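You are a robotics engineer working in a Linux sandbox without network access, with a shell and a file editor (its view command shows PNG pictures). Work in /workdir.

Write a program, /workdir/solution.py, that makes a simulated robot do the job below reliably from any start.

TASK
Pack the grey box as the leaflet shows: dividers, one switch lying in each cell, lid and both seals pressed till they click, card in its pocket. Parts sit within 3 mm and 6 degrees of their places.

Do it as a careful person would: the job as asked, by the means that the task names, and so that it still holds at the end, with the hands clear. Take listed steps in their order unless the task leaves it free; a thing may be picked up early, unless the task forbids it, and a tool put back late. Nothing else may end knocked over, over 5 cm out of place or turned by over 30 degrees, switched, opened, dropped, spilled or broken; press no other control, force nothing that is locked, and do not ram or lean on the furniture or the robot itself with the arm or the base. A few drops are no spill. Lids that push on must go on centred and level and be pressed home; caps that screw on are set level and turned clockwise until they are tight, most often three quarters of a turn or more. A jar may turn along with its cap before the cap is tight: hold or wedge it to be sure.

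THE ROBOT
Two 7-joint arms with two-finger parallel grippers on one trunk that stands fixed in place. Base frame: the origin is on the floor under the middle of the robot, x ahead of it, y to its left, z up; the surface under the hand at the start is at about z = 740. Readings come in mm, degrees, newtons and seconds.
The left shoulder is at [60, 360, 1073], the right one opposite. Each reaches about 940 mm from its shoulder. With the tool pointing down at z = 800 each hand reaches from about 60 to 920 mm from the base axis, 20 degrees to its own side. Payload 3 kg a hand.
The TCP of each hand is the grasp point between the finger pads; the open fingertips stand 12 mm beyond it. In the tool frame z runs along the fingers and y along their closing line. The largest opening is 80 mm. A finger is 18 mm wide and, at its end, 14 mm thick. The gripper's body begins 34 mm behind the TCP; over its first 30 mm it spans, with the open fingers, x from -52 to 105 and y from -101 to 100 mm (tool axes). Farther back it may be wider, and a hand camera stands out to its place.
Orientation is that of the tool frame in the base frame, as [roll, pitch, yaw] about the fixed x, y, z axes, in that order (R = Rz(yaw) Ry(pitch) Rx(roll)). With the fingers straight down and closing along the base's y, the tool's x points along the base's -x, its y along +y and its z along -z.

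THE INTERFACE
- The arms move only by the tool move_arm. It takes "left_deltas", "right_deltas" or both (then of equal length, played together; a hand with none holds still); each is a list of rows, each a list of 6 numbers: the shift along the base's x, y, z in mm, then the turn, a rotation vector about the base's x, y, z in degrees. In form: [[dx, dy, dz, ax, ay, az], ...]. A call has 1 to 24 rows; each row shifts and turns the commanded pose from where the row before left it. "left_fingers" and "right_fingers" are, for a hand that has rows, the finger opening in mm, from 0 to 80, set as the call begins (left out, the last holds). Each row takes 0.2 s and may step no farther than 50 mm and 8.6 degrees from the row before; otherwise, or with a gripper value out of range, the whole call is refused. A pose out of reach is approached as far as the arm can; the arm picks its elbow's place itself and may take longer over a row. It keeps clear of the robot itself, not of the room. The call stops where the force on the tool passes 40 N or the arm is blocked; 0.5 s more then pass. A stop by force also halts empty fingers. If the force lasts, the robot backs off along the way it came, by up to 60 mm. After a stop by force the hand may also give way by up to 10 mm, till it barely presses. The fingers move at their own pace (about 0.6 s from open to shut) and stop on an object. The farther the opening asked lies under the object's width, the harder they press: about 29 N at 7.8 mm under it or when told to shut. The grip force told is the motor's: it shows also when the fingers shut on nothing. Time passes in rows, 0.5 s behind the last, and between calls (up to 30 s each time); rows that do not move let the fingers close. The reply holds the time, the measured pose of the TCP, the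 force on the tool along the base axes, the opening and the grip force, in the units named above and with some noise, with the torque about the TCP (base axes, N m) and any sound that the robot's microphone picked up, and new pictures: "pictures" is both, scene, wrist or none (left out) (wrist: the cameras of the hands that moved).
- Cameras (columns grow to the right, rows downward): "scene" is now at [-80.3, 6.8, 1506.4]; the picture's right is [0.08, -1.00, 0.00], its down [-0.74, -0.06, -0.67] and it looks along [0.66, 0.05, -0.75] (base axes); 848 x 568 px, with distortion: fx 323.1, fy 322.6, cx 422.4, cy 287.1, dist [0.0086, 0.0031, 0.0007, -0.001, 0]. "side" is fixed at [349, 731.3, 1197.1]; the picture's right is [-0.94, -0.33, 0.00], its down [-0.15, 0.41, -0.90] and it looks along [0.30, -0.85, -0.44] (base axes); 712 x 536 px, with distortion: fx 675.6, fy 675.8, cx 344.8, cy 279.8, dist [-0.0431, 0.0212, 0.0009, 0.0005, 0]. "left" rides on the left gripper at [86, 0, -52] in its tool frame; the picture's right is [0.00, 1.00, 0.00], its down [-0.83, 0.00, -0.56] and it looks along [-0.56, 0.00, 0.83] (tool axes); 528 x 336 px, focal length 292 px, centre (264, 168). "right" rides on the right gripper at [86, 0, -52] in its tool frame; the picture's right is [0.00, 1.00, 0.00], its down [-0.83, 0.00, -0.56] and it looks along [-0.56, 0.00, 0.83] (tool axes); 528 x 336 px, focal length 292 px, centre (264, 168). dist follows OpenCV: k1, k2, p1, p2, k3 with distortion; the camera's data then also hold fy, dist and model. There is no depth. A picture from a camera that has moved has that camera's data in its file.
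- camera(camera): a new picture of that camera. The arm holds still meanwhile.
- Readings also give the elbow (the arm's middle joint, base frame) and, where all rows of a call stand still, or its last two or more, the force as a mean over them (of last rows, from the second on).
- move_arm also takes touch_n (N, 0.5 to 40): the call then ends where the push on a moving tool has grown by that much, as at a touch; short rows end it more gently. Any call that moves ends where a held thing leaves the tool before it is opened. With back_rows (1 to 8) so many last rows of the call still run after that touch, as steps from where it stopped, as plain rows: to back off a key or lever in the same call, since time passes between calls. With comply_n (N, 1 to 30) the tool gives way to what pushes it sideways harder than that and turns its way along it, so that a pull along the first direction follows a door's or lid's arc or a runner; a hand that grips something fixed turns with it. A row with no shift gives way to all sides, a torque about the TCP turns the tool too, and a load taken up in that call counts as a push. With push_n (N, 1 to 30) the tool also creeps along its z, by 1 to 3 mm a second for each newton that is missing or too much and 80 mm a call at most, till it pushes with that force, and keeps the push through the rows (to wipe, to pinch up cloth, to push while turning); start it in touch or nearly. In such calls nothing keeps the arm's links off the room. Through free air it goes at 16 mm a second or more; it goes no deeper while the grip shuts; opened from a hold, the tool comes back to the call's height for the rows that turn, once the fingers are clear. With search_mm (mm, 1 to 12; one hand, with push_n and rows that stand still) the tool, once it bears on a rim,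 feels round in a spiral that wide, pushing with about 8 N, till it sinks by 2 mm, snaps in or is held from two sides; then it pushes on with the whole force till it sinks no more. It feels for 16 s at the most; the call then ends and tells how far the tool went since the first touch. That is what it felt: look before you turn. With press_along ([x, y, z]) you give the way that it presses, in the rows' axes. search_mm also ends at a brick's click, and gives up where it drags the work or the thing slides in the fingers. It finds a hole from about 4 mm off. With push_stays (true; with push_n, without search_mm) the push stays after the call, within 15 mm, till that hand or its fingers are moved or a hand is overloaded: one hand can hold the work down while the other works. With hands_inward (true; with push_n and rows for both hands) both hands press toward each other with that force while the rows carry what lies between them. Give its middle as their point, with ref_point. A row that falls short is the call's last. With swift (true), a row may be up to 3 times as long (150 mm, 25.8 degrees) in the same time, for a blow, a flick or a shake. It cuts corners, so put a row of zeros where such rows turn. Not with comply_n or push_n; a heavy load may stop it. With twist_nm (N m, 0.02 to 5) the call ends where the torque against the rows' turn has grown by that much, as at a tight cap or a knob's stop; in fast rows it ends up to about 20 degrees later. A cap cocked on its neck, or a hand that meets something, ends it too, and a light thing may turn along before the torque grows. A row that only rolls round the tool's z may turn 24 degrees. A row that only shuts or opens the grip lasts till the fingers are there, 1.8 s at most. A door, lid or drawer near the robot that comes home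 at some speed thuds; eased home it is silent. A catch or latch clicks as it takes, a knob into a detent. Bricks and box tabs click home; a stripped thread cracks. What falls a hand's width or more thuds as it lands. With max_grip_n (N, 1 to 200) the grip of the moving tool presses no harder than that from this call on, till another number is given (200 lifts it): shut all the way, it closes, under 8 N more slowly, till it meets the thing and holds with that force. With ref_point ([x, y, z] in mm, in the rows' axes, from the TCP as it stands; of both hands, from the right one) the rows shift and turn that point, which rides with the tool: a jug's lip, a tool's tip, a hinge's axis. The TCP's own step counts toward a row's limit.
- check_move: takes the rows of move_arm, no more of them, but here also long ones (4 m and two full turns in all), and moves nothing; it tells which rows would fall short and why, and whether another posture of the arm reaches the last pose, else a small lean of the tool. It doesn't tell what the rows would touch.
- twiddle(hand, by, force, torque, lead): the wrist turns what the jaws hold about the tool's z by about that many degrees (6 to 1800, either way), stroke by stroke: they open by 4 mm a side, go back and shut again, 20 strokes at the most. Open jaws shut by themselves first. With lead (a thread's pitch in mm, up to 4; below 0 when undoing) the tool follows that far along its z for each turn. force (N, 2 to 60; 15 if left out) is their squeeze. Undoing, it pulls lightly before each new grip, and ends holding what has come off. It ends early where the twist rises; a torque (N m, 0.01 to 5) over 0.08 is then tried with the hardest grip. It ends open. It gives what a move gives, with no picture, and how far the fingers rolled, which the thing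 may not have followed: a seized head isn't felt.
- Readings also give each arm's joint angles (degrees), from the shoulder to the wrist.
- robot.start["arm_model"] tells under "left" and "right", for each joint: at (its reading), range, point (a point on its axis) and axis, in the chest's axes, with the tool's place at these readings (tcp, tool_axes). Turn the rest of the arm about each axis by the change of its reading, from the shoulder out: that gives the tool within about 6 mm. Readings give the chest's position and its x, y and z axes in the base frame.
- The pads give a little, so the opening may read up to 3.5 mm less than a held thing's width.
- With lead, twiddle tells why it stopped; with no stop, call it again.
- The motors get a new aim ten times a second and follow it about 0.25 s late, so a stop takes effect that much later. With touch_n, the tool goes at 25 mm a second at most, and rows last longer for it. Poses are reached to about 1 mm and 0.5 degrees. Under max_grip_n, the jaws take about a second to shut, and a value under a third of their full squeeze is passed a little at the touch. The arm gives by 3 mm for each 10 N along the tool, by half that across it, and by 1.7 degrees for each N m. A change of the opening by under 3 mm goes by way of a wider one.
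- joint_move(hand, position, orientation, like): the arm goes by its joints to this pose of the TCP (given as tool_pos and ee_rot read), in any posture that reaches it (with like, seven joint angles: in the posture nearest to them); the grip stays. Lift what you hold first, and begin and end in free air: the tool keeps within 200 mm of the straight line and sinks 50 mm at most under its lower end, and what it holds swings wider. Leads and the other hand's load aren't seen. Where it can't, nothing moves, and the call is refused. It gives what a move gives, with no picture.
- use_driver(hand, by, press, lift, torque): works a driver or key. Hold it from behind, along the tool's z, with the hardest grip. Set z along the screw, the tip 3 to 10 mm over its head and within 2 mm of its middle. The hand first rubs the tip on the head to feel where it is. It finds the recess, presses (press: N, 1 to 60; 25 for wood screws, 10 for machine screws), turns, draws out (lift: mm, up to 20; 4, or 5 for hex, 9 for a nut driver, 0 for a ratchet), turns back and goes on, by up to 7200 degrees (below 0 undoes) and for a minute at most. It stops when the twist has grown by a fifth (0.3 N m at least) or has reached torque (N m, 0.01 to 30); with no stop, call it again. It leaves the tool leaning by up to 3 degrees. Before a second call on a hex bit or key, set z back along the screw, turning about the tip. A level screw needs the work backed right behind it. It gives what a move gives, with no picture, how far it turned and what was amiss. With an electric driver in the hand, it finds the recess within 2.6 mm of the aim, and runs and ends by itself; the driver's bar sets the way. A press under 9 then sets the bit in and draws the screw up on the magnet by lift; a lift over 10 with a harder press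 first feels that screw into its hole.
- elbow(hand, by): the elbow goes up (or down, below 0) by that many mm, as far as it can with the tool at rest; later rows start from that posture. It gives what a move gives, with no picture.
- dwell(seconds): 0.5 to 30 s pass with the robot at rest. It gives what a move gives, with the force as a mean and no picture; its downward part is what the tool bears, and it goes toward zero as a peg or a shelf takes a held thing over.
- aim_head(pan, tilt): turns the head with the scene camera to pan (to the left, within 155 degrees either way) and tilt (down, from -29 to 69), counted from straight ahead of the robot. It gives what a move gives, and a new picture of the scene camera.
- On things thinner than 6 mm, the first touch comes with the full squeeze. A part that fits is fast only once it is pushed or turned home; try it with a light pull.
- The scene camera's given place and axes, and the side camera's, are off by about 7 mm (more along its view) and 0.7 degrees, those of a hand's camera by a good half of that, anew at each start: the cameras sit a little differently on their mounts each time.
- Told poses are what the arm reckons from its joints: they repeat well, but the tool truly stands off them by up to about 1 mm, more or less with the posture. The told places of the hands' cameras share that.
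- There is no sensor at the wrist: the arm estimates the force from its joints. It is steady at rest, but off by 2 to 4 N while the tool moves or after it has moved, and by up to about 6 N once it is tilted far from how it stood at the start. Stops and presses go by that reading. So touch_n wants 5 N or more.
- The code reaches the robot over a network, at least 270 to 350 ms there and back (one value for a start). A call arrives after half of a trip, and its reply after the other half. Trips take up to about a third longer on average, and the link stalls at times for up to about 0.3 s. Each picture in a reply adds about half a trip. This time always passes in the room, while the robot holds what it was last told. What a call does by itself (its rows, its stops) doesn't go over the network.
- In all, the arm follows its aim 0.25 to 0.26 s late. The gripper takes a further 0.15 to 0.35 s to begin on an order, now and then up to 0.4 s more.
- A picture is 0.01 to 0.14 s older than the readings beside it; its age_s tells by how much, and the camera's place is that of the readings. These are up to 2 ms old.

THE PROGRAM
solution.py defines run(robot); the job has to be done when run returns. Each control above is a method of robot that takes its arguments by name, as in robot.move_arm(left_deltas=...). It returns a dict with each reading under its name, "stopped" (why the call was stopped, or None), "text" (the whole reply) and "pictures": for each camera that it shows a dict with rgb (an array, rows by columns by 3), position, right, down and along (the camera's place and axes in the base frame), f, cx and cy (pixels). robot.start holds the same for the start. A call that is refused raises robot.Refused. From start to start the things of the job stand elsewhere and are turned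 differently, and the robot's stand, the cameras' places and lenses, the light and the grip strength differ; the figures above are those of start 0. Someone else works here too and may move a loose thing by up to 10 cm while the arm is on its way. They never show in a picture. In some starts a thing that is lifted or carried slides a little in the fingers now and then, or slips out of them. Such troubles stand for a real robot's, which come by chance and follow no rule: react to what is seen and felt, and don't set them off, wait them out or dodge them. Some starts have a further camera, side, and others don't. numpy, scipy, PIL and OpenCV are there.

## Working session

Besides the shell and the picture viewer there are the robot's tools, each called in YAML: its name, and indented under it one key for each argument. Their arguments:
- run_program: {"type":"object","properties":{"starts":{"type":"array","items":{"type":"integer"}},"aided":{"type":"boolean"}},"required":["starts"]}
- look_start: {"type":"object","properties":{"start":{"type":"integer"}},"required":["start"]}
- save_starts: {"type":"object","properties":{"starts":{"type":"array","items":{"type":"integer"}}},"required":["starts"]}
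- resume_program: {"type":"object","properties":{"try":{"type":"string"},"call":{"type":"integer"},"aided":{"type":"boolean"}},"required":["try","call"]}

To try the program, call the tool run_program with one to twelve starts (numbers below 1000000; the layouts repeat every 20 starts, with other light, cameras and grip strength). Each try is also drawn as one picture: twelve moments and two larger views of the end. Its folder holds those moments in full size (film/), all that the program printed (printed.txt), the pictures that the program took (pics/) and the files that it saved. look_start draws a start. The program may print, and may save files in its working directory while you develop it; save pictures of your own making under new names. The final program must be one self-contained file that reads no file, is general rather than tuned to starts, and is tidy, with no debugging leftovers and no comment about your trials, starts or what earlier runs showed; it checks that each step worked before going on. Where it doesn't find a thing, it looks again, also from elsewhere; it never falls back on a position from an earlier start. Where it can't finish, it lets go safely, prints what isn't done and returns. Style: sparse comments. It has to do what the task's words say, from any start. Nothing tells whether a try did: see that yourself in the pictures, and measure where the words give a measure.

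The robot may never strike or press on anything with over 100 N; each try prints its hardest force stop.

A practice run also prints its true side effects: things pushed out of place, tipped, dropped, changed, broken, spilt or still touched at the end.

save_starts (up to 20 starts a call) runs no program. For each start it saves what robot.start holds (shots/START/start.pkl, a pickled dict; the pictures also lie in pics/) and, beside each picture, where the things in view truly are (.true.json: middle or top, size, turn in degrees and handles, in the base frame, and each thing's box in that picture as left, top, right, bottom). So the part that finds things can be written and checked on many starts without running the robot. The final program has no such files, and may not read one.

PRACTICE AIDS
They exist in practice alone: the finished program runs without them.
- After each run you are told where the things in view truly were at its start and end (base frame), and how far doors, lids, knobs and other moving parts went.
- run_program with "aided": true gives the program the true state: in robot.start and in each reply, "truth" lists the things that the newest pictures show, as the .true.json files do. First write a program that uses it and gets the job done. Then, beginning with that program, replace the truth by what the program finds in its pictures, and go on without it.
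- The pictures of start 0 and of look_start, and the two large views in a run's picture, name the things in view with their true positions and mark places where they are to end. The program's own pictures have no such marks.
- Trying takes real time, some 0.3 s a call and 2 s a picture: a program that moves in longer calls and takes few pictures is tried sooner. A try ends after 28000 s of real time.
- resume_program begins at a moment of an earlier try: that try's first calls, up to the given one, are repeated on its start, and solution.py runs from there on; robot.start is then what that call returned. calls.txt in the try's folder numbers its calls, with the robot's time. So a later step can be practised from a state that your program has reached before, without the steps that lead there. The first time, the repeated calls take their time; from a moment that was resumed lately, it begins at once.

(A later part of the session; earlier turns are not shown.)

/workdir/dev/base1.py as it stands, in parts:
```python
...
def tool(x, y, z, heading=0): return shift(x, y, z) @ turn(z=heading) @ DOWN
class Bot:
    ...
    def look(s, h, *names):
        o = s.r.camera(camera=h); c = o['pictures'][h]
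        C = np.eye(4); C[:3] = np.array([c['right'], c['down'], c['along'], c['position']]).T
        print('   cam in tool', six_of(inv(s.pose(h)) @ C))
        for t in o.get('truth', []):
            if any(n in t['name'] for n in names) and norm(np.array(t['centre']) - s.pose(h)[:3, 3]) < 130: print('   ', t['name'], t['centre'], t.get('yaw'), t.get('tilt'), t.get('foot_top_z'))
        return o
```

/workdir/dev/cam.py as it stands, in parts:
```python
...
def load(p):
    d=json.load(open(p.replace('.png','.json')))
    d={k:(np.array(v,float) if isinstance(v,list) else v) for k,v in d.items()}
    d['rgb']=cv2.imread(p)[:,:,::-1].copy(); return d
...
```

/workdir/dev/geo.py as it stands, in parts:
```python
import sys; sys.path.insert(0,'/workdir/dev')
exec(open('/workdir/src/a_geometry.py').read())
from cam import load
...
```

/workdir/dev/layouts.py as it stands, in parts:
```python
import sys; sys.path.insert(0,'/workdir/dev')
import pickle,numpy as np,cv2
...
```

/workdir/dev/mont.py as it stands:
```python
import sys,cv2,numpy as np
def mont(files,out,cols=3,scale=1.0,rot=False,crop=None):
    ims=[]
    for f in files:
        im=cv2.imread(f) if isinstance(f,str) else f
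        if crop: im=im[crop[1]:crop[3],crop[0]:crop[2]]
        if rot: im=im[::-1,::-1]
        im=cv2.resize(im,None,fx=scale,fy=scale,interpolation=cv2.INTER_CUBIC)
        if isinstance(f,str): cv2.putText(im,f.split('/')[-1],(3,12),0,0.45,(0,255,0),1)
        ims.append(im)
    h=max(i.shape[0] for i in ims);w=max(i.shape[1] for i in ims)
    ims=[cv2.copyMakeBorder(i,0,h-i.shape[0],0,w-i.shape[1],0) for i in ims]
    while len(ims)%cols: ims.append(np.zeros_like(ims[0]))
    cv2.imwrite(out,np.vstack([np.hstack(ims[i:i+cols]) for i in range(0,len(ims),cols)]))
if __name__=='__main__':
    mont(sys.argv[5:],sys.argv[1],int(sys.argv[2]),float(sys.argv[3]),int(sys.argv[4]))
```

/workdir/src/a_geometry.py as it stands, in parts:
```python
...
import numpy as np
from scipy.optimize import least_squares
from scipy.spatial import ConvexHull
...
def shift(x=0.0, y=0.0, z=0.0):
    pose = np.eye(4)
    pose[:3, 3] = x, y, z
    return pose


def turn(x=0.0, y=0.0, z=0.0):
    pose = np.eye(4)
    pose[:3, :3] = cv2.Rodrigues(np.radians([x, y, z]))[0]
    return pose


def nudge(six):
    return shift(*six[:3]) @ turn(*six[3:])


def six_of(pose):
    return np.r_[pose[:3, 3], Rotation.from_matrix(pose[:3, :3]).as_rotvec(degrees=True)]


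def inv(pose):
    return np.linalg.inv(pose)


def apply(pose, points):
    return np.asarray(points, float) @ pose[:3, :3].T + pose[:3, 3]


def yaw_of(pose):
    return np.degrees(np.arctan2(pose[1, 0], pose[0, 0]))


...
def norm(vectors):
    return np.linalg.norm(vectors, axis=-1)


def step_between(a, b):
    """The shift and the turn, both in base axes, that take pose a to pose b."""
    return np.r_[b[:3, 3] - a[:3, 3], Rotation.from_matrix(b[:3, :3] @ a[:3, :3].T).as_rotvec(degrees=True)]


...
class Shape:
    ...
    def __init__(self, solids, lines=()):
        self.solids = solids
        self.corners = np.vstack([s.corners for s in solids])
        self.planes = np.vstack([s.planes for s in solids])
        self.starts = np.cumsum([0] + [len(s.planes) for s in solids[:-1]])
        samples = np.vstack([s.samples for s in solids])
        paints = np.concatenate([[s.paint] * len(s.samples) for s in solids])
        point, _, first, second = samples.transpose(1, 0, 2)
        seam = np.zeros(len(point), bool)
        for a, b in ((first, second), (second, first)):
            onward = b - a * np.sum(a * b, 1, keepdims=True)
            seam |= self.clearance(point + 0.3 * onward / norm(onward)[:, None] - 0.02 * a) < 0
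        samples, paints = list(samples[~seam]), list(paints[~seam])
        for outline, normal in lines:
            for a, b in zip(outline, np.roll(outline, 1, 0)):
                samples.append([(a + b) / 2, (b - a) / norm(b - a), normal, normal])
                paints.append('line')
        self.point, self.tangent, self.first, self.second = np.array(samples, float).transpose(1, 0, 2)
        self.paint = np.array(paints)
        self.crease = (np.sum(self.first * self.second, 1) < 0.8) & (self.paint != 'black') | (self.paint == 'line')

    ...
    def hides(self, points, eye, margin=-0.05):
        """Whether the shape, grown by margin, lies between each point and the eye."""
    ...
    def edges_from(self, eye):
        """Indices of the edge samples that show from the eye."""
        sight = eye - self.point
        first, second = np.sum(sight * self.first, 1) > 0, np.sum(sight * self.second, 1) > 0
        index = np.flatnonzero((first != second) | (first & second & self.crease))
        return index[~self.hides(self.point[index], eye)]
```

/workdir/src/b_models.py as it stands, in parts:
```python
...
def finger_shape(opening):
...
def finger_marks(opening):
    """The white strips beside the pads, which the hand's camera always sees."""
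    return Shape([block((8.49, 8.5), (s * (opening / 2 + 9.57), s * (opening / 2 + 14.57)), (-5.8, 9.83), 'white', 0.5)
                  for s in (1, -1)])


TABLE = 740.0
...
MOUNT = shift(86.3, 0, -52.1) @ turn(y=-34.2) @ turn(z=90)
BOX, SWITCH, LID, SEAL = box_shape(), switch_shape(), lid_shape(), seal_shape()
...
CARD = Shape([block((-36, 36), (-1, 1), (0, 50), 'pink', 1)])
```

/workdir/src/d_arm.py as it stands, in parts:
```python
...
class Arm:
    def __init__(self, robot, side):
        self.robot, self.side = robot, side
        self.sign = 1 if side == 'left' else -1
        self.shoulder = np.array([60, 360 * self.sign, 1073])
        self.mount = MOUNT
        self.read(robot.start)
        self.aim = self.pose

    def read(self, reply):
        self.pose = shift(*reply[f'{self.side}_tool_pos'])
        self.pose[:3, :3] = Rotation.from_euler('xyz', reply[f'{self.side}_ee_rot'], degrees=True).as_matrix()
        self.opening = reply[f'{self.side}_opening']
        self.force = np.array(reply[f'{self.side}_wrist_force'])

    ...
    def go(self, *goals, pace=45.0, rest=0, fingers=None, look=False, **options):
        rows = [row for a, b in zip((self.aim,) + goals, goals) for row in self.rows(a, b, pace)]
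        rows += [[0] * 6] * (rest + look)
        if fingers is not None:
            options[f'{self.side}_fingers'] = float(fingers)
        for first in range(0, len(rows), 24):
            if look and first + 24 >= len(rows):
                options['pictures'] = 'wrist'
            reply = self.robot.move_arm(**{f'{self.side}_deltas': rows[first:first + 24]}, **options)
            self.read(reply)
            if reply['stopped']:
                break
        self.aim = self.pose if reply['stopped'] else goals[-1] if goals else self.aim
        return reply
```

run_program:
  starts: [0,9]
  aided: true

```text
start 0: the program ran to its end; ended at 47 s after 15 calls; force stops 0; side effects: none; picture: runs/007_start0/film.png
truly, at the start (base frame, mm): grey returnable box middle [678.0, -49.0, 760.0], turned -82.0 degrees; short divider middle [519.0, -148.0, 759.0], turned -90.0 degrees; short divider middle [485.0, -148.0, 759.0], turned -90.0 degrees; long divider middle [553.0, -148.0, 759.0], turned -90.0 degrees; finished switch middle [596.0, 233.0, 751.0], turned 8.0 degrees; finished switch middle [613.0, 116.0, 751.0], turned -4.0 degrees; finished switch middle [688.0, 195.0, 751.0], turned 8.0 degrees; finished switch middle [763.0, 133.0, 751.0], turned -108.0 degrees; finished switch middle [775.0, 236.0, 751.0], turned -161.0 degrees; finished switch middle [690.0, 257.0, 751.0], turned 89.0 degrees; pink kanban card middle [450.0, -148.0, 768.0], turned -90.0 degrees; yellow box lid middle [490.0, 132.0, 753.0], turned -90.0 degrees; red push seal middle [521.0, -42.0, 752.0], turned -18.0 degrees; red push seal middle [762.0, -198.0, 752.0], turned 172.0 degrees; second cover tip middle [690.0, -464.0, 758.0], slid to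 0.0 (shut 0.0, open 4.0); small yellow bin middle [538.0, 328.0, 761.0], turned 3.0 degrees
truly, at the end (base frame, mm): grey returnable box middle [678.0, -49.0, 760.0], turned -82.0 degrees; short divider middle [519.0, -148.0, 759.0], turned -90.0 degrees; short divider middle [485.0, -148.0, 759.0], turned -90.0 degrees; long divider middle [553.0, -148.0, 759.0], turned -90.0 degrees; finished switch middle [596.0, 233.0, 751.0], turned 8.0 degrees; finished switch middle [613.0, 116.0, 751.0], turned -4.0 degrees; finished switch middle [688.0, 195.0, 751.0], turned 8.0 degrees; finished switch middle [763.0, 133.0, 751.0], turned -108.0 degrees; finished switch middle [775.0, 236.0, 751.0], turned -161.0 degrees; finished switch middle [690.0, 257.0, 751.0], turned 89.0 degrees; pink kanban card middle [450.0, -148.0, 768.0], turned -90.0 degrees; yellow box lid middle [490.0, 132.0, 753.0], turned -90.0 degrees; red push seal middle [521.0, -42.0, 752.0], turned -18.0 degrees; red push seal middle [762.0, -198.0, 752.0], turned 172.0 degrees; black pipe saddle middle [460.0, 466.0, 762.0], turned -99.0 degrees; green sign middle [456.0, 560.0, 766.0], turned -90.0 degrees
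truly, parts that move: second cover tip slides from 0 (shut) to 4 (open) mm: 0 at the start, 0 to 0 on the way, 0 at the end
cpu 0 s, calls 16

start 9: the program ran to its end; ended at 45 s after 15 calls; force stops 0; side effects: none; picture: runs/007_start9/film.png
truly, at the start (base frame, mm): grey returnable box middle [714.0, -46.0, 760.0], turned -90.0 degrees; short divider middle [569.0, -148.0, 759.0], turned -90.0 degrees; short divider middle [535.0, -148.0, 759.0], turned -90.0 degrees; long divider middle [603.0, -148.0, 759.0], turned -90.0 degrees; finished switch middle [664.0, 241.0, 751.0], turned -6.0 degrees; finished switch middle [833.0, 119.0, 751.0], turned 20.0 degrees; finished switch middle [825.0, 193.0, 751.0], turned 25.0 degrees; finished switch middle [739.0, 224.0, 751.0], turned 33.0 degrees; finished switch middle [732.0, 153.0, 751.0], turned -2.0 degrees; finished switch middle [827.0, -17.0, 751.0], turned -85.0 degrees; pink kanban card middle [500.0, -148.0, 768.0], turned -90.0 degrees; yellow box lid middle [544.0, 126.0, 753.0], turned -89.0 degrees; red push seal middle [522.0, -291.0, 752.0], turned -174.0 degrees; red push seal middle [857.0, -75.0, 752.0], turned 116.0 degrees; white glide track middle [738.0, 323.0, 759.0], turned -90.0 degrees; small yellow bin middle [588.0, 328.0, 761.0], turned 3.0 degrees
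truly, at the end (base frame, mm): grey returnable box middle [714.0, -46.0, 760.0], turned -90.0 degrees; short divider middle [569.0, -148.0, 759.0], turned -90.0 degrees; short divider middle [535.0, -148.0, 759.0], turned -90.0 degrees; long divider middle [603.0, -148.0, 759.0], turned -90.0 degrees; finished switch middle [664.0, 241.0, 751.0], turned -6.0 degrees; finished switch middle [833.0, 119.0, 751.0], turned 20.0 degrees; finished switch middle [825.0, 193.0, 751.0], turned 25.0 degrees; finished switch middle [739.0, 224.0, 751.0], turned 33.0 degrees; finished switch middle [732.0, 153.0, 751.0], turned -2.0 degrees; finished switch middle [827.0, -17.0, 751.0], turned -85.0 degrees; pink kanban card middle [500.0, -148.0, 768.0], turned -90.0 degrees; yellow box lid middle [544.0, 126.0, 753.0], turned -89.0 degrees; red push seal middle [522.0, -291.0, 752.0], turned -174.0 degrees; red push seal middle [857.0, -75.0, 752.0], turned 116.0 degrees; black pipe saddle middle [510.0, 466.0, 762.0], turned -99.0 degrees; green sign middle [506.0, 560.0, 766.0], turned -90.0 degrees
cpu 0 s, calls 16
```

```bash
cd /workdir; python3 dev/mont.py pics/r1.png 3 1.0 0 $(ls runs/007_start9/pics/*.png | grep -v 000_)
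```

```text
(no output)
```

View /workdir/pics/r1.png

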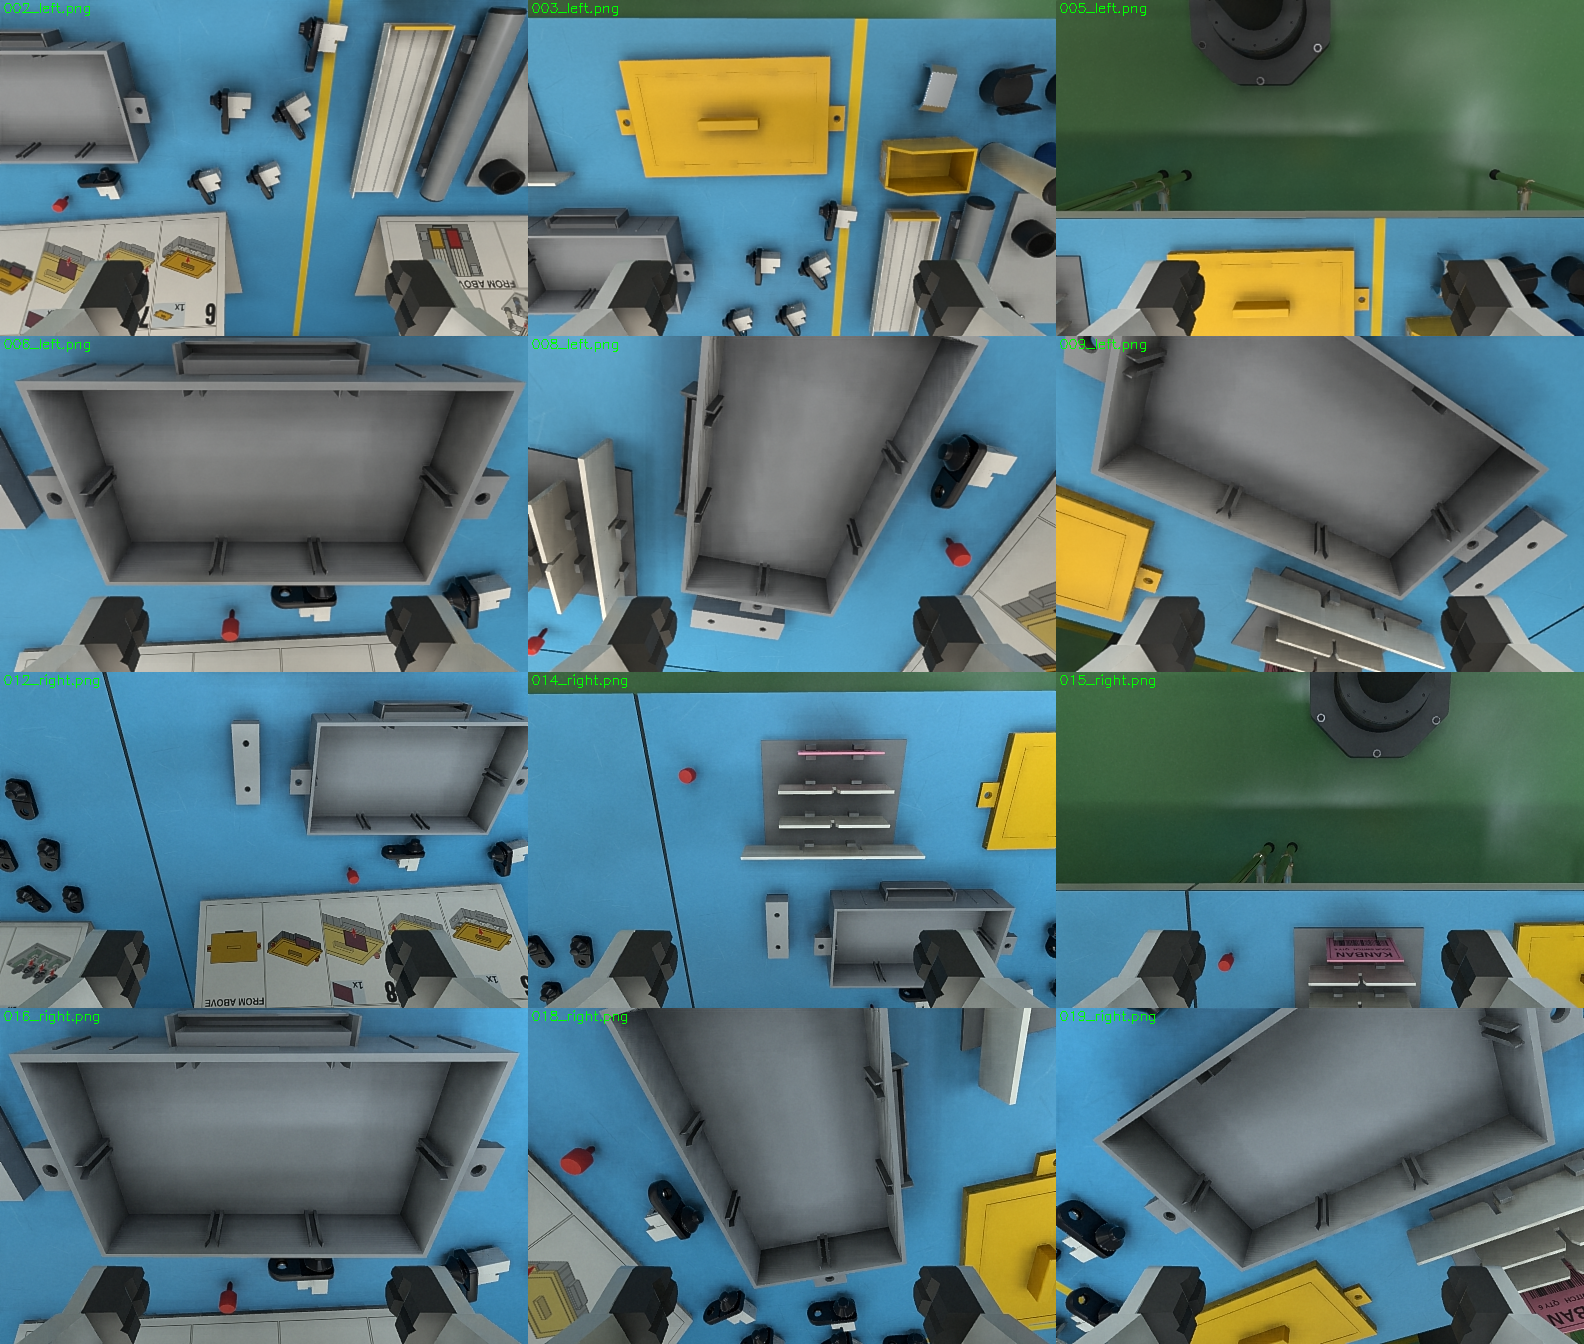

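```bash
cd /workdir && cat > src/c_vision.py <<'E'


# ---------------------------------------------------------------- seeing

def ramp(values, zero, one):
    return np.clip((values - zero) / (one - zero), 0, 1)


def paints_of(rgb):
    """How much each pixel looks like each paint, from 0 to 1."""
    rgb = cv2.GaussianBlur(rgb, (0, 0), 0.7)
    logs = np.log(rgb + 8)
    green, blue = logs[..., 1] - logs[..., 0], logs[..., 2] - logs[..., 0]
    light = rgb.mean(2)
    table = ramp(blue, 0.3, 0.45) * ramp(blue - green, -0.08, 0)
    bright = (table > 0.9) & (light > 0.5 * np.median(light))
    light /= np.median(light[bright] if bright.mean() > 0.05 else light)
    plain = ramp(abs(blue), 0.42, 0.27) * ramp(abs(green), 0.3, 0.2)
    return {'blue': table * ramp(light, 0.35, 0.5),
            'black': ramp(light, 0.6, 0.4),
            'white': plain * ramp(light, 0.6, 1.1),
            'pale': plain * ramp(light, 0.6, 1.1),
            'grey': plain * ramp(light, 0.2, 0.35) * ramp(light, 1.7, 1.3),
            'yellow': ramp(blue - green, -0.25, -0.45) * ramp(abs(green + 0.25), 0.35, 0.25),
            'red': ramp(green, -0.35, -0.55) * ramp(blue, -0.3, -0.5) * ramp(blue - green, -0.5, -0.3),
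            'pink': ramp(green, -0.12, -0.27) * ramp(blue - green, -0.06, 0.03) * ramp(blue, -0.75, -0.55)}


def sample(image, pixels, outside=0.0, how=cv2.INTER_LINEAR):
    return cv2.remap(image, pixels.astype(np.float32), None, how, borderValue=outside)


class View:
    """A picture of a hand's camera."""

    def __init__(self, arm, picture):
        self.arm, self.opening = arm, arm.opening
        self.focal, self.centre = picture['f'], np.array([picture['cx'], picture['cy']]) - 0.5
        axes = Rotation.from_matrix(np.c_[picture['right'], picture['down'], picture['along']]).as_matrix()
        self.tool = arm.pose.copy()
        self.tool[:3, :3] = axes @ MOUNT[:3, :3].T
        rgb = picture['rgb'].astype(np.float32)
        self.size = np.array(rgb.shape[1::-1])
        self.colours = cv2.GaussianBlur(cv2.cvtColor(rgb, cv2.COLOR_RGB2YCrCb), (0, 0), 0.6)
        self.paints = paints_of(rgb)
        self.fingers = (finger_shape(self.opening), self.tool)

    @property
    def camera(self):
        return self.tool @ self.arm.mount

    @property
    def eye(self):
        return self.camera[:3, 3]

    def lens(self, points):
        return points[..., :2] / np.maximum(points[..., 2:], 1) * self.focal + self.centre

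    def project(self, points):
        return self.lens(apply(inv(self.camera), points))

    def onto(self, points, height):
        """Where the lines of sight through the points meet a level plane."""
        rays = points - self.eye
        return self.eye + rays * (height - self.eye[2]) / np.minimum(rays[..., 2:], -1)

    def shows(self, points, border=4):
        pixels = self.project(points)
        return ((pixels > border) & (pixels < self.size - border)).all(-1)

    def covered(self, bodies, grow=7):
        mask = np.zeros(self.size[::-1], np.uint8)
        for shape, pose in bodies:
            for solid in shape.solids:
                fill(mask, self.project(apply(pose, solid.corners)), 1)
        return cv2.dilate(mask, np.ones((grow, grow))) > 0


def fill(image, points, value):
    cv2.fillConvexPoly(image, cv2.convexHull(np.int32(np.clip(points, -4000, 4000) * 8)), value, shift=3)


def matches(view, shape, poses, radius, blinds):
    """Slides the painted outline of a shape over the picture. Gives (score, pose) for the best places."""
    middle = apply(poses[0], shape.middle)
    cell = max(shape.radius / 22, radius / 150)
    outlines = []
    for pose in poses:
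        solids = sorted(shape.solids, key=lambda s: -norm(apply(pose, s.corners.mean(0)) - view.eye))
        outlines.append([(s.paint, (view.onto(apply(pose, s.corners), middle[2]) - middle)[:, :2] / cell) for s in solids])
    half = min(int(max(abs(points).max() for outline in outlines for _, points in outline)), 60) + 5
    span = int(radius / cell) + 1
    ticks = np.arange(-half - span, half + span + 1) * cell
    pixels = view.project(middle + np.dstack([*np.meshgrid(ticks, ticks), np.zeros((len(ticks),) * 2)]))
    hidden = view.covered([view.fingers, *blinds], 3)
    names = sorted({s.paint for s in shape.solids})
    seen = [sample(np.where(hidden, 0.3, view.paints[name]), pixels, 0.3) for name in names]
    scores = []
    for outline in outlines:
        labels = np.zeros((2 * half + 1,) * 2, np.uint8)
        for paint, points in outline:
            fill(labels, points + half, names.index(paint) + 1)
        around = cv2.dilate(labels, np.ones((7, 7))) > 0
        score = 0
        for label, image in enumerate(seen, 1):
            inside, outside = labels == label, around & (labels != label)
            weights = np.float32(inside / max(inside.sum(), 1) - outside / max(outside.sum(), 1))
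            score = score + cv2.matchTemplate(image, weights, cv2.TM_CCORR) / len(names)
        scores.append(score)
    best, which = np.max(scores, 0), np.argmax(scores, 0)
    found = []
    while len(found) < 14 and best.max() > 0.25:
        row, column = np.unravel_index(best.argmax(), best.shape)
        found.append((best.max(), shift((column - span) * cell, (row - span) * cell) @ poses[which[row, column]]))
        cv2.circle(best, (int(column), int(row)), int(shape.radius / cell), 0, -1)
    return found


def search(view, shape, rest, near, radius, blinds=()):
    """Places within radius of near where the picture looks like the shape, resting on the table as given."""
    def turned(place, step):
        spin = [0] if shape is SEAL and abs(rest[2, 2]) > 0.99 else np.arange(0, 360, step)
        centred = shift(*-apply(rest, shape.middle)[:2]) @ rest
        return [shift(place[0], place[1], view.arm.table) @ turn(z=yaw) @ centred for yaw in spin]

    found = []
    for _, rough in matches(view, shape, turned(near, 15), radius, blinds):
        found += matches(view, shape, turned(apply(rough, shape.middle), 5), shape.radius / 3, blinds)[:1]
    return sorted(found, key=lambda entry: -entry[0])


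class Fit:
    """Moves a shape until its edges lie on those of a picture.

    spread is how far the pose may be off, as shifts and turns in the axes of frame.
    support is the share of the shape's visible edges that the picture bears out.
    """

    def __init__(self, view, shape, pose, spread, blinds=(), frame=None):
        self.view, self.shape, self.blinds = view, shape, blinds
        frame = shift(*apply(pose, shape.middle)) if frame is None else frame
        self.moved = lambda x: frame @ nudge(x) @ inv(frame) @ pose
        self.spread, self.x = np.array(spread, float), np.zeros(6)
        self.pose, self.support = pose, 0.0
        dice = np.random.default_rng(0)
        for scale in (1, 0.4, 0.15, 0, 0, 0):
            if not self.trace():
                return
            self.x += self.leap(dice, scale) if scale else self.polish()
            self.pose = self.moved(self.x)
        if self.trace():
            self.snap()
            self.support = float(np.mean(self.weight * ramp(abs(self.offset), 1.6, 0.8)))

    def trace(self):
        view, shape = self.view, self.shape
        index = shape.edges_from(apply(inv(self.pose), view.eye))
        index = index[view.shows(apply(self.pose, shape.point[index]))]
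        for blind, pose in self.blinds:
            local = inv(pose)
            index = index[~blind.hides(apply(local @ self.pose, shape.point[index]), apply(local, view.eye), 0.8)]
        self.count = len(index)
        if self.count < 12:
            return False
        self.points = shape.point[index]
        self.pixels = view.project(apply(self.pose, self.points))
        along = view.project(apply(self.pose, self.points + 0.1 * shape.tangent[index])) - self.pixels
        self.along = along / np.maximum(norm(along), 1e-9)[:, None]
        self.across = self.along[:, ::-1] * (1, -1)
        moves = [view.project(apply(self.moved(self.x + d), self.points)) - self.pixels for d in np.eye(6) * 0.01]
        self.rates = np.sum(moves * self.across, 2).T / 0.01
        return True

    def profiles(self, reach):
        """The picture's contrast across each edge in half-pixel steps, and the same with only its peaks left."""
        steps = np.arange(-2 * reach - 1, 2 * reach + 2) / 2
        lines = self.pixels[:, None] + self.across[:, None] * steps[:, None]
        colours = sum(sample(self.view.colours, np.clip(lines + self.along[:, None] * k, 2, self.view.size - 3),
                             how=cv2.INTER_CUBIC) for k in (-1, 0, 1)) / 3
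        contrast = norm(colours[:, 2:] - colours[:, :-2])
        peaks = (contrast >= np.roll(contrast, 1, 1)) & (contrast > np.roll(contrast, -1, 1))
        peaks[:, [0, -1]] = False
        return steps[1:-1], contrast, contrast * peaks

    def leap(self, dice, scale):
        tries = dice.uniform(-1.5, 1.5, (1500, 6)) * self.spread * scale
        tries[0] = 0
        moves = tries @ self.rates.T
        reach = int(np.clip(abs(moves).max(), 4, 60))
        _, _, peaks = self.profiles(reach)
        blur = max(1.2, moves.std() / 3)
        strength = np.minimum(gaussian_filter1d(ramp(peaks, 3, 14), blur, axis=1) * blur * 2.5, 1)
        columns = np.clip(np.int32(2 * (moves + reach) + 0.5), 0, 4 * reach)
        score = strength[np.arange(self.count), columns].mean(1)
        return tries[np.argmax(score - 0.004 * norm((self.x + tries) / self.spread) ** 2)]

    def snap(self):
        steps, contrast, peaks = self.profiles(3)
        best = np.clip(np.argmax(np.minimum(peaks, 14) * np.exp(-steps ** 2 / 4), 1), 1, len(steps) - 2)
        before, at, after = (contrast[np.arange(self.count), best + k] for k in (-1, 0, 1))
        self.offset = steps[best] + np.clip((before - after) / np.minimum(before - 2 * at + after, -1e-6), -1, 1) / 4
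        self.weight = ramp(peaks[np.arange(self.count), best], 2.5, 7)

    def polish(self):
        self.snap()
        step = np.zeros(6)
        for _ in range(4):
            trust = self.weight / (1 + ((self.offset - self.rates @ step) / 0.5) ** 2) * min(2, 150 / self.count)
            weighted = self.rates.T * trust
            step = np.linalg.solve(weighted @ self.rates + np.diag(self.spread ** -2),
                                   weighted @ self.offset - self.x / self.spread ** 2)
        return step

    def misses(self, in_camera):
        """How far the matched edges are off, in pixels, were the shape at this pose in the camera's frame."""
        pixels = self.view.lens(apply(in_camera, self.points))
        return self.weight * (np.sum((pixels - self.pixels) * self.across, 1) - self.offset)


def calibrate(arm, fits):
    """Finds how the camera sits on the hand from views of the box. Gives the box's pose."""
    marks = [Fit(f.view, finger_marks(f.view.opening), f.view.tool, (3, 3, 3, 0.1, 0.1, 0.1)) for f in fits]
    marks = [m for m in marks if m.support > 0.5]
    start = shift(*fits[0].pose[:3, 3]) @ turn(z=yaw_of(fits[0].pose))

    def misses(x):
        seen = inv(MOUNT @ nudge(x[:6]))
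        return np.concatenate([f.misses(seen @ inv(f.view.tool) @ start @ nudge(x[6:])) for f in fits]
                              + [m.misses(seen) for m in marks] + [x / (4, 4, 4, 0.5, 0.5, 0.5, 50, 50, 50, 0.01, 0.01, 50)])

    x = least_squares(misses, np.zeros(12), loss='soft_l1').x
    x = least_squares(misses, x, loss='cauchy').x
    arm.mount = MOUNT @ nudge(x[:6])
    arm.table = start[2, 3] + x[8]
    return start @ nudge(x[6:])
E
python3 - <<'E'
import re
p='/workdir/src/a_geometry.py'; s=open(p).read()
s=s.replace("from scipy.optimize","from scipy.ndimage import gaussian_filter1d\nfrom scipy.optimize")
s=s.replace("""        self.planes = np.vstack([s.planes for s in solids])
""","""        self.middle = (self.corners.min(0) + self.corners.max(0)) / 2
        self.radius = norm(self.corners - self.middle).max()
        self.planes = np.vstack([s.planes for s in solids])
""")
open(p,'w').write(s)
p='/workdir/src/d_arm.py'; s=open(p).read()
s=s.replace("self.mount = MOUNT\n","self.mount, self.table = MOUNT, TABLE\n")
open(p,'w').write(s)
E
cat > dev/off.py <<'E'
import sys,glob,pickle,json,time; sys.path.insert(0,'/workdir/dev')
for f in sorted(glob.glob('/workdir/src/*.py')): exec(compile(open(f).read(),f,'exec'))
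from mont import mont
np.set_printoptions(precision=2,suppress=True,linewidth=200)
def truth(s): return json.load(open(f'/workdir/shots/{s%20}/pics/000_scene.true.json'))['things']
def tpose(s,name):
    return [shift(*t['centre'][:2],t['foot_top_z'][0])@turn(z=t['yaw'])@shift(0,6*('grey' in name)) for t in truth(s) if name in t['name']]
class R: pass
def loadrun(d):
    LOG,FITS=pickle.load(open(f'/workdir/runs/{d}/log.pkl','rb'))
    r=R(); r.start=LOG[0][2]; arms={s:Arm(r,s) for s in('left','right')}; views={}
    class Lazy(dict):
        def __missing__(self,i):
            o=LOG[i][2]; s=[k for k in o['pictures'] if k in arms][0]; p=o['pictures'][s]; arms[s].read(o)
            rgb=cv2.imdecode(p['rgb'],1); v=View(arms[s],{**p,'rgb':rgb}); v.rgb=rgb; v.call=i; self[i]=v; return v
    idx=[i for i,(n,k,o) in enumerate(LOG) if i and o['pictures']]
    return LOG,FITS,arms,Lazy(),idx
def draw(v,objs,k=1,crop=None,txt=''):
    im=cv2.resize(v.rgb[:,:,::-1],None,fx=k,fy=k,interpolation=cv2.INTER_CUBIC)
    for sh,T in objs:
        idx=sh.edges_from(apply(inv(T),v.eye));P=apply(T,sh.point[idx])
        for u in (v.project(P)+.5)*k-.5:
            if abs(u).max()<5000: cv2.circle(im,(int(round(u[0]*4)),int(round(u[1]*4))),2,(0,255,0),-1,cv2.LINE_AA,2)
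    if crop: im=im[crop[1]*k:crop[3]*k,crop[0]*k:crop[2]*k].copy()
    cv2.putText(im,f'{v.call} {txt}',(3,12),0,0.45,(255,0,255),1)
    return im
E
cat > dev/t1.py <<'E'
from off import *
ims=[]
for d in sys.argv[1:]:
    s=int(d.split('start')[1]); LOG,FITS,arms,V,idx=loadrun(d)
    B=tpose(s,'grey')[0]
    for side,ii in(('left',idx[:6]),('right',idx[6:])):
        a=arms[side]; t=time.time()
        fits=[Fit(V[i],BOX,B,(6,6,4,.4,.4,2),[V[i].fingers]) for i in ii[3:]]
        Bc=calibrate(a,fits)
        print(side,[round(f.support,2) for f in fits],six_of(inv(MOUNT)@a.mount),step_between(B,Bc),time.time()-t)
        for i in ii[3:]:
            f=Fit(V[i],BOX,Bc,(2,2,1,.2,.2,1),[V[i].fingers]); m=Fit(V[i],finger_marks(V[i].opening),V[i].tool,(1,1,1,.1,.1,.1),frame=V[i].tool); print('   ',round(f.support,2),f.x,round(m.support,2),m.x[:3])
        for i in ii[:2]:
            v=V[i]; objs=[]
            for sh,name in((BOX,'grey'),(SWITCH,'finished'),(SEAL,'seal'),(LID,'lid'),(CARD,'card')):
                t=time.time(); F=search(v,sh,np.eye(4),v.onto(apply(v.camera,(0,0,100)),740),350); t=time.time()-t; out=[]
                for sc,p in F:
                    if sc<0.35: continue
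                    f=Fit(v,sh,p,(sh.radius/20+1,)*2+(.5,.2,.2,5),[v.fingers]); T=min(tpose(s,name),key=lambda T:norm((T-f.pose)[:3,3])); e=step_between(T,f.pose)
                    out.append(f"{sc:.2f}/{f.support:.2f}"+(f"({norm(e[:2]):.1f},{e[5]:.0f})" if norm(e[:2])<20 else 'X')); objs.append((sh,f.pose))
                print('   ',i,name,f'{t:.1f}s',*out)
            ims.append(draw(v,objs))
mont(ims,'/workdir/pics/a.png',3)
E
cd dev && python3 t1.py 007_start0 007_start9
```

```text
left [0.86, 0.93, 0.78] [-3.32  0.   -4.03  0.08 -0.4   0.26] [-0.3  -0.52  0.28 -0.01  0.09 -0.06] 0.5282723903656006
    0.86 [-0.04  0.11  0.12 -0.08  0.   -0.02] 0.88 [ 0.04 -0.03  0.  ]
    0.92 [-0.09 -0.21 -0.34  0.09 -0.05 -0.05] 0.85 [-0.   -0.04  0.03]
    0.99 [-0.06  0.63  0.01  0.1   0.01 -0.04] 0.85 [ 0.06  0.03 -0.  ]
    2 grey 0.5s 0.49/0.87(1.5,180) 0.42/0.37X 0.37/0.45X
    2 finished 1.3s 0.85/0.97(1.2,0) 0.80/0.96(1.1,-0) 0.77/0.88(1.6,-0) 0.75/0.97(1.5,-0) 0.66/0.37X 0.63/0.33X 0.61/0.30X 0.59/0.32X 0.49/0.41X 0.47/0.39X 0.47/0.22X 0.46/0.49X 0.46/0.24X 0.44/0.29X
    2 seal 0.0s 0.57/0.64X 0.53/0.63X 0.47/0.56X 0.46/0.57X 0.35/0.54X
    2 lid 0.1s
    2 card 0.1s
    3 grey 0.3s 0.65/0.96(1.3,0)
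    3 finished 1.3s 0.87/0.98(1.4,1) 0.74/0.95(1.5,-0) 0.74/0.97(0.9,1) 0.72/0.91(1.2,0) 0.70/0.92(2.2,0) 0.69/0.21X 0.68/0.90(2.1,-0) 0.63/0.24X 0.62/0.32X 0.62/0.31X 0.61/0.36X 0.56/0.27X 0.51/0.40X 0.50/0.28X
    3 seal 0.0s 0.74/0.94(2.0,18)
    3 lid 0.1s 0.78/0.98(0.9,180)
    3 card 0.0s
right [0.85, 0.92, 0.98] [-1.06  1.6  -1.91 -0.12  0.11  0.  ] [0.11 1.37 0.37 0.12 0.02 0.15] 0.5632674694061279
    0.85 [-0.03 -0.01  0.02  0.   -0.01  0.02] 0.86 [-0.03  0.04  0.04]
    0.92 [ 0.02  0.06 -0.21  0.07 -0.06 -0.02] 0.86 [-0.03  0.01  0.01]
    0.98 [ 0.05 -0.04  0.13  0.01 -0.   -0.02] 0.86 [ 0.02 -0.06 -0.  ]
    9 grey 0.4s 0.75/0.90(1.4,-180) 0.52/0.16X 0.42/0.32X 0.40/0.35X
    9 finished 1.3s 0.52/0.44X 0.46/0.33X 0.43/0.31X 0.42/0.06X 0.42/0.29X 0.41/0.06X 0.41/0.22X 0.40/0.23X 0.40/0.27X 0.40/0.18X 0.40/0.19X 0.40/0.62X 0.38/0.76X
    9 seal 0.0s 0.65/0.95(0.9,-172)
    9 lid 0.1s
    9 card 0.1s 0.37/0.52X
    10 grey 0.2s 0.78/0.94(1.6,0) 0.49/0.15X 0.39/0.36X
    10 finished 1.3s 0.72/0.91(2.6,0) 0.48/0.34X 0.48/0.25X 0.47/0.27X 0.44/0.35X 0.43/0.34X 0.43/0.29X 0.43/0.35X 0.42/0.22X 0.40/0.14X 0.38/0.32X
    10 seal 0.0s 0.72/0.94(1.2,18) 0.57/0.96(1.1,-173)
    10 lid 0.0s
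    10 card 0.1s 0.74/0.95(1.8,180)
left [0.86, 0.77, 0.98] [-0.95  1.63  4.88  0.2   0.05  0.2 ] [ 0.08  1.52 -0.36  0.08  0.09 -0.14] 0.490509033203125
    0.86 [-0.04  0.01  0.05 -0.02  0.03 -0.02] 0.86 [ 0.06  0.04 -0.04]
    0.9 [ 0.03 -0.52 -0.31  0.05 -0.08 -0.  ] 0.88 [-0.03 -0.03  0.01]
    0.98 [-0.05  0.02  0.03  0.01 -0.02  0.01] 0.88 [ 0.05 -0.01 -0.08]
    2 grey 0.3s 0.55/0.94(1.7,-0) 0.38/0.44X 0.38/0.39X
    2 finished 1.3s 0.78/0.90(1.5,-0) 0.77/0.95(1.9,-0) 0.75/0.94(1.6,-0) 0.74/0.96(2.2,-0) 0.64/0.92(1.7,0) 0.62/0.34X 0.62/0.93(2.3,0) 0.60/0.31X 0.60/0.33X 0.58/0.34X 0.58/0.29X 0.57/0.34X 0.47/0.26X 0.45/0.37X
    2 seal 0.0s 0.61/0.97(1.8,-115) 0.59/0.68X 0.49/0.59X
    2 lid 0.0s
    2 card 0.1s
    3 grey 0.2s 0.49/0.95(0.9,-0)
    3 finished 1.3s 0.69/0.97(0.7,0) 0.63/0.23X 0.61/0.95(1.2,-0) 0.60/0.23X 0.59/0.31X 0.58/0.91(1.4,1) 0.56/0.37X 0.56/0.51X 0.54/0.40X 0.54/0.35X 0.54/0.92(1.9,1) 0.54/0.91(1.5,1) 0.54/0.38X 0.47/0.25X
    3 seal 0.0s
    3 lid 0.1s 0.87/0.99(0.9,180)
    3 card 0.0s
right [0.87, 0.91, 0.98] [-1.33  2.46  4.82  0.31 -0.02 -0.11] [ 0.77 -1.04  0.66 -0.07 -0.    0.15] 0.6087431907653809
    0.87 [-0.1  -0.01  0.25  0.09  0.04 -0.  ] 0.86 [ 0.03 -0.01 -0.06]
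    0.88 [ 0.16 -0.01 -0.46 -0.01 -0.06  0.01] 0.85 [ 0.01 -0.01 -0.06]
    0.98 [-0.08  0.03 -0.07 -0.06 -0.03  0.04] 0.87 [ 0.09  0.01 -0.13]
    9 grey 0.5s 0.83/0.94(1.2,0) 0.49/0.44X 0.48/0.26X 0.41/0.30X 0.38/0.34X 0.37/0.35X
    9 finished 1.4s 0.82/0.94(1.3,0) 0.66/0.95(2.0,0) 0.60/0.65X 0.58/0.52X 0.56/0.38X 0.55/0.41X 0.51/0.47X 0.49/0.44X 0.47/0.48X 0.47/0.24X 0.45/0.32X 0.43/0.07X 0.43/0.38X 0.42/0.24X
    9 seal 0.0s 0.61/0.99(1.6,-116)
    9 lid 0.1s
    9 card 0.1s 0.36/0.53X
    10 grey 0.2s 0.67/0.97(0.4,-180) 0.54/0.32X 0.48/0.50X
    10 finished 1.3s 0.45/0.26X 0.44/0.35X 0.43/0.31X 0.43/0.36X 0.41/0.23X 0.41/0.34X 0.39/0.89(0.8,4) 0.38/0.38X 0.37/0.27X 0.36/0.51X 0.35/0.29X
    10 seal 0.0s 0.69/0.99(0.9,174)
    10 lid 0.1s
    10 card 0.0s
```

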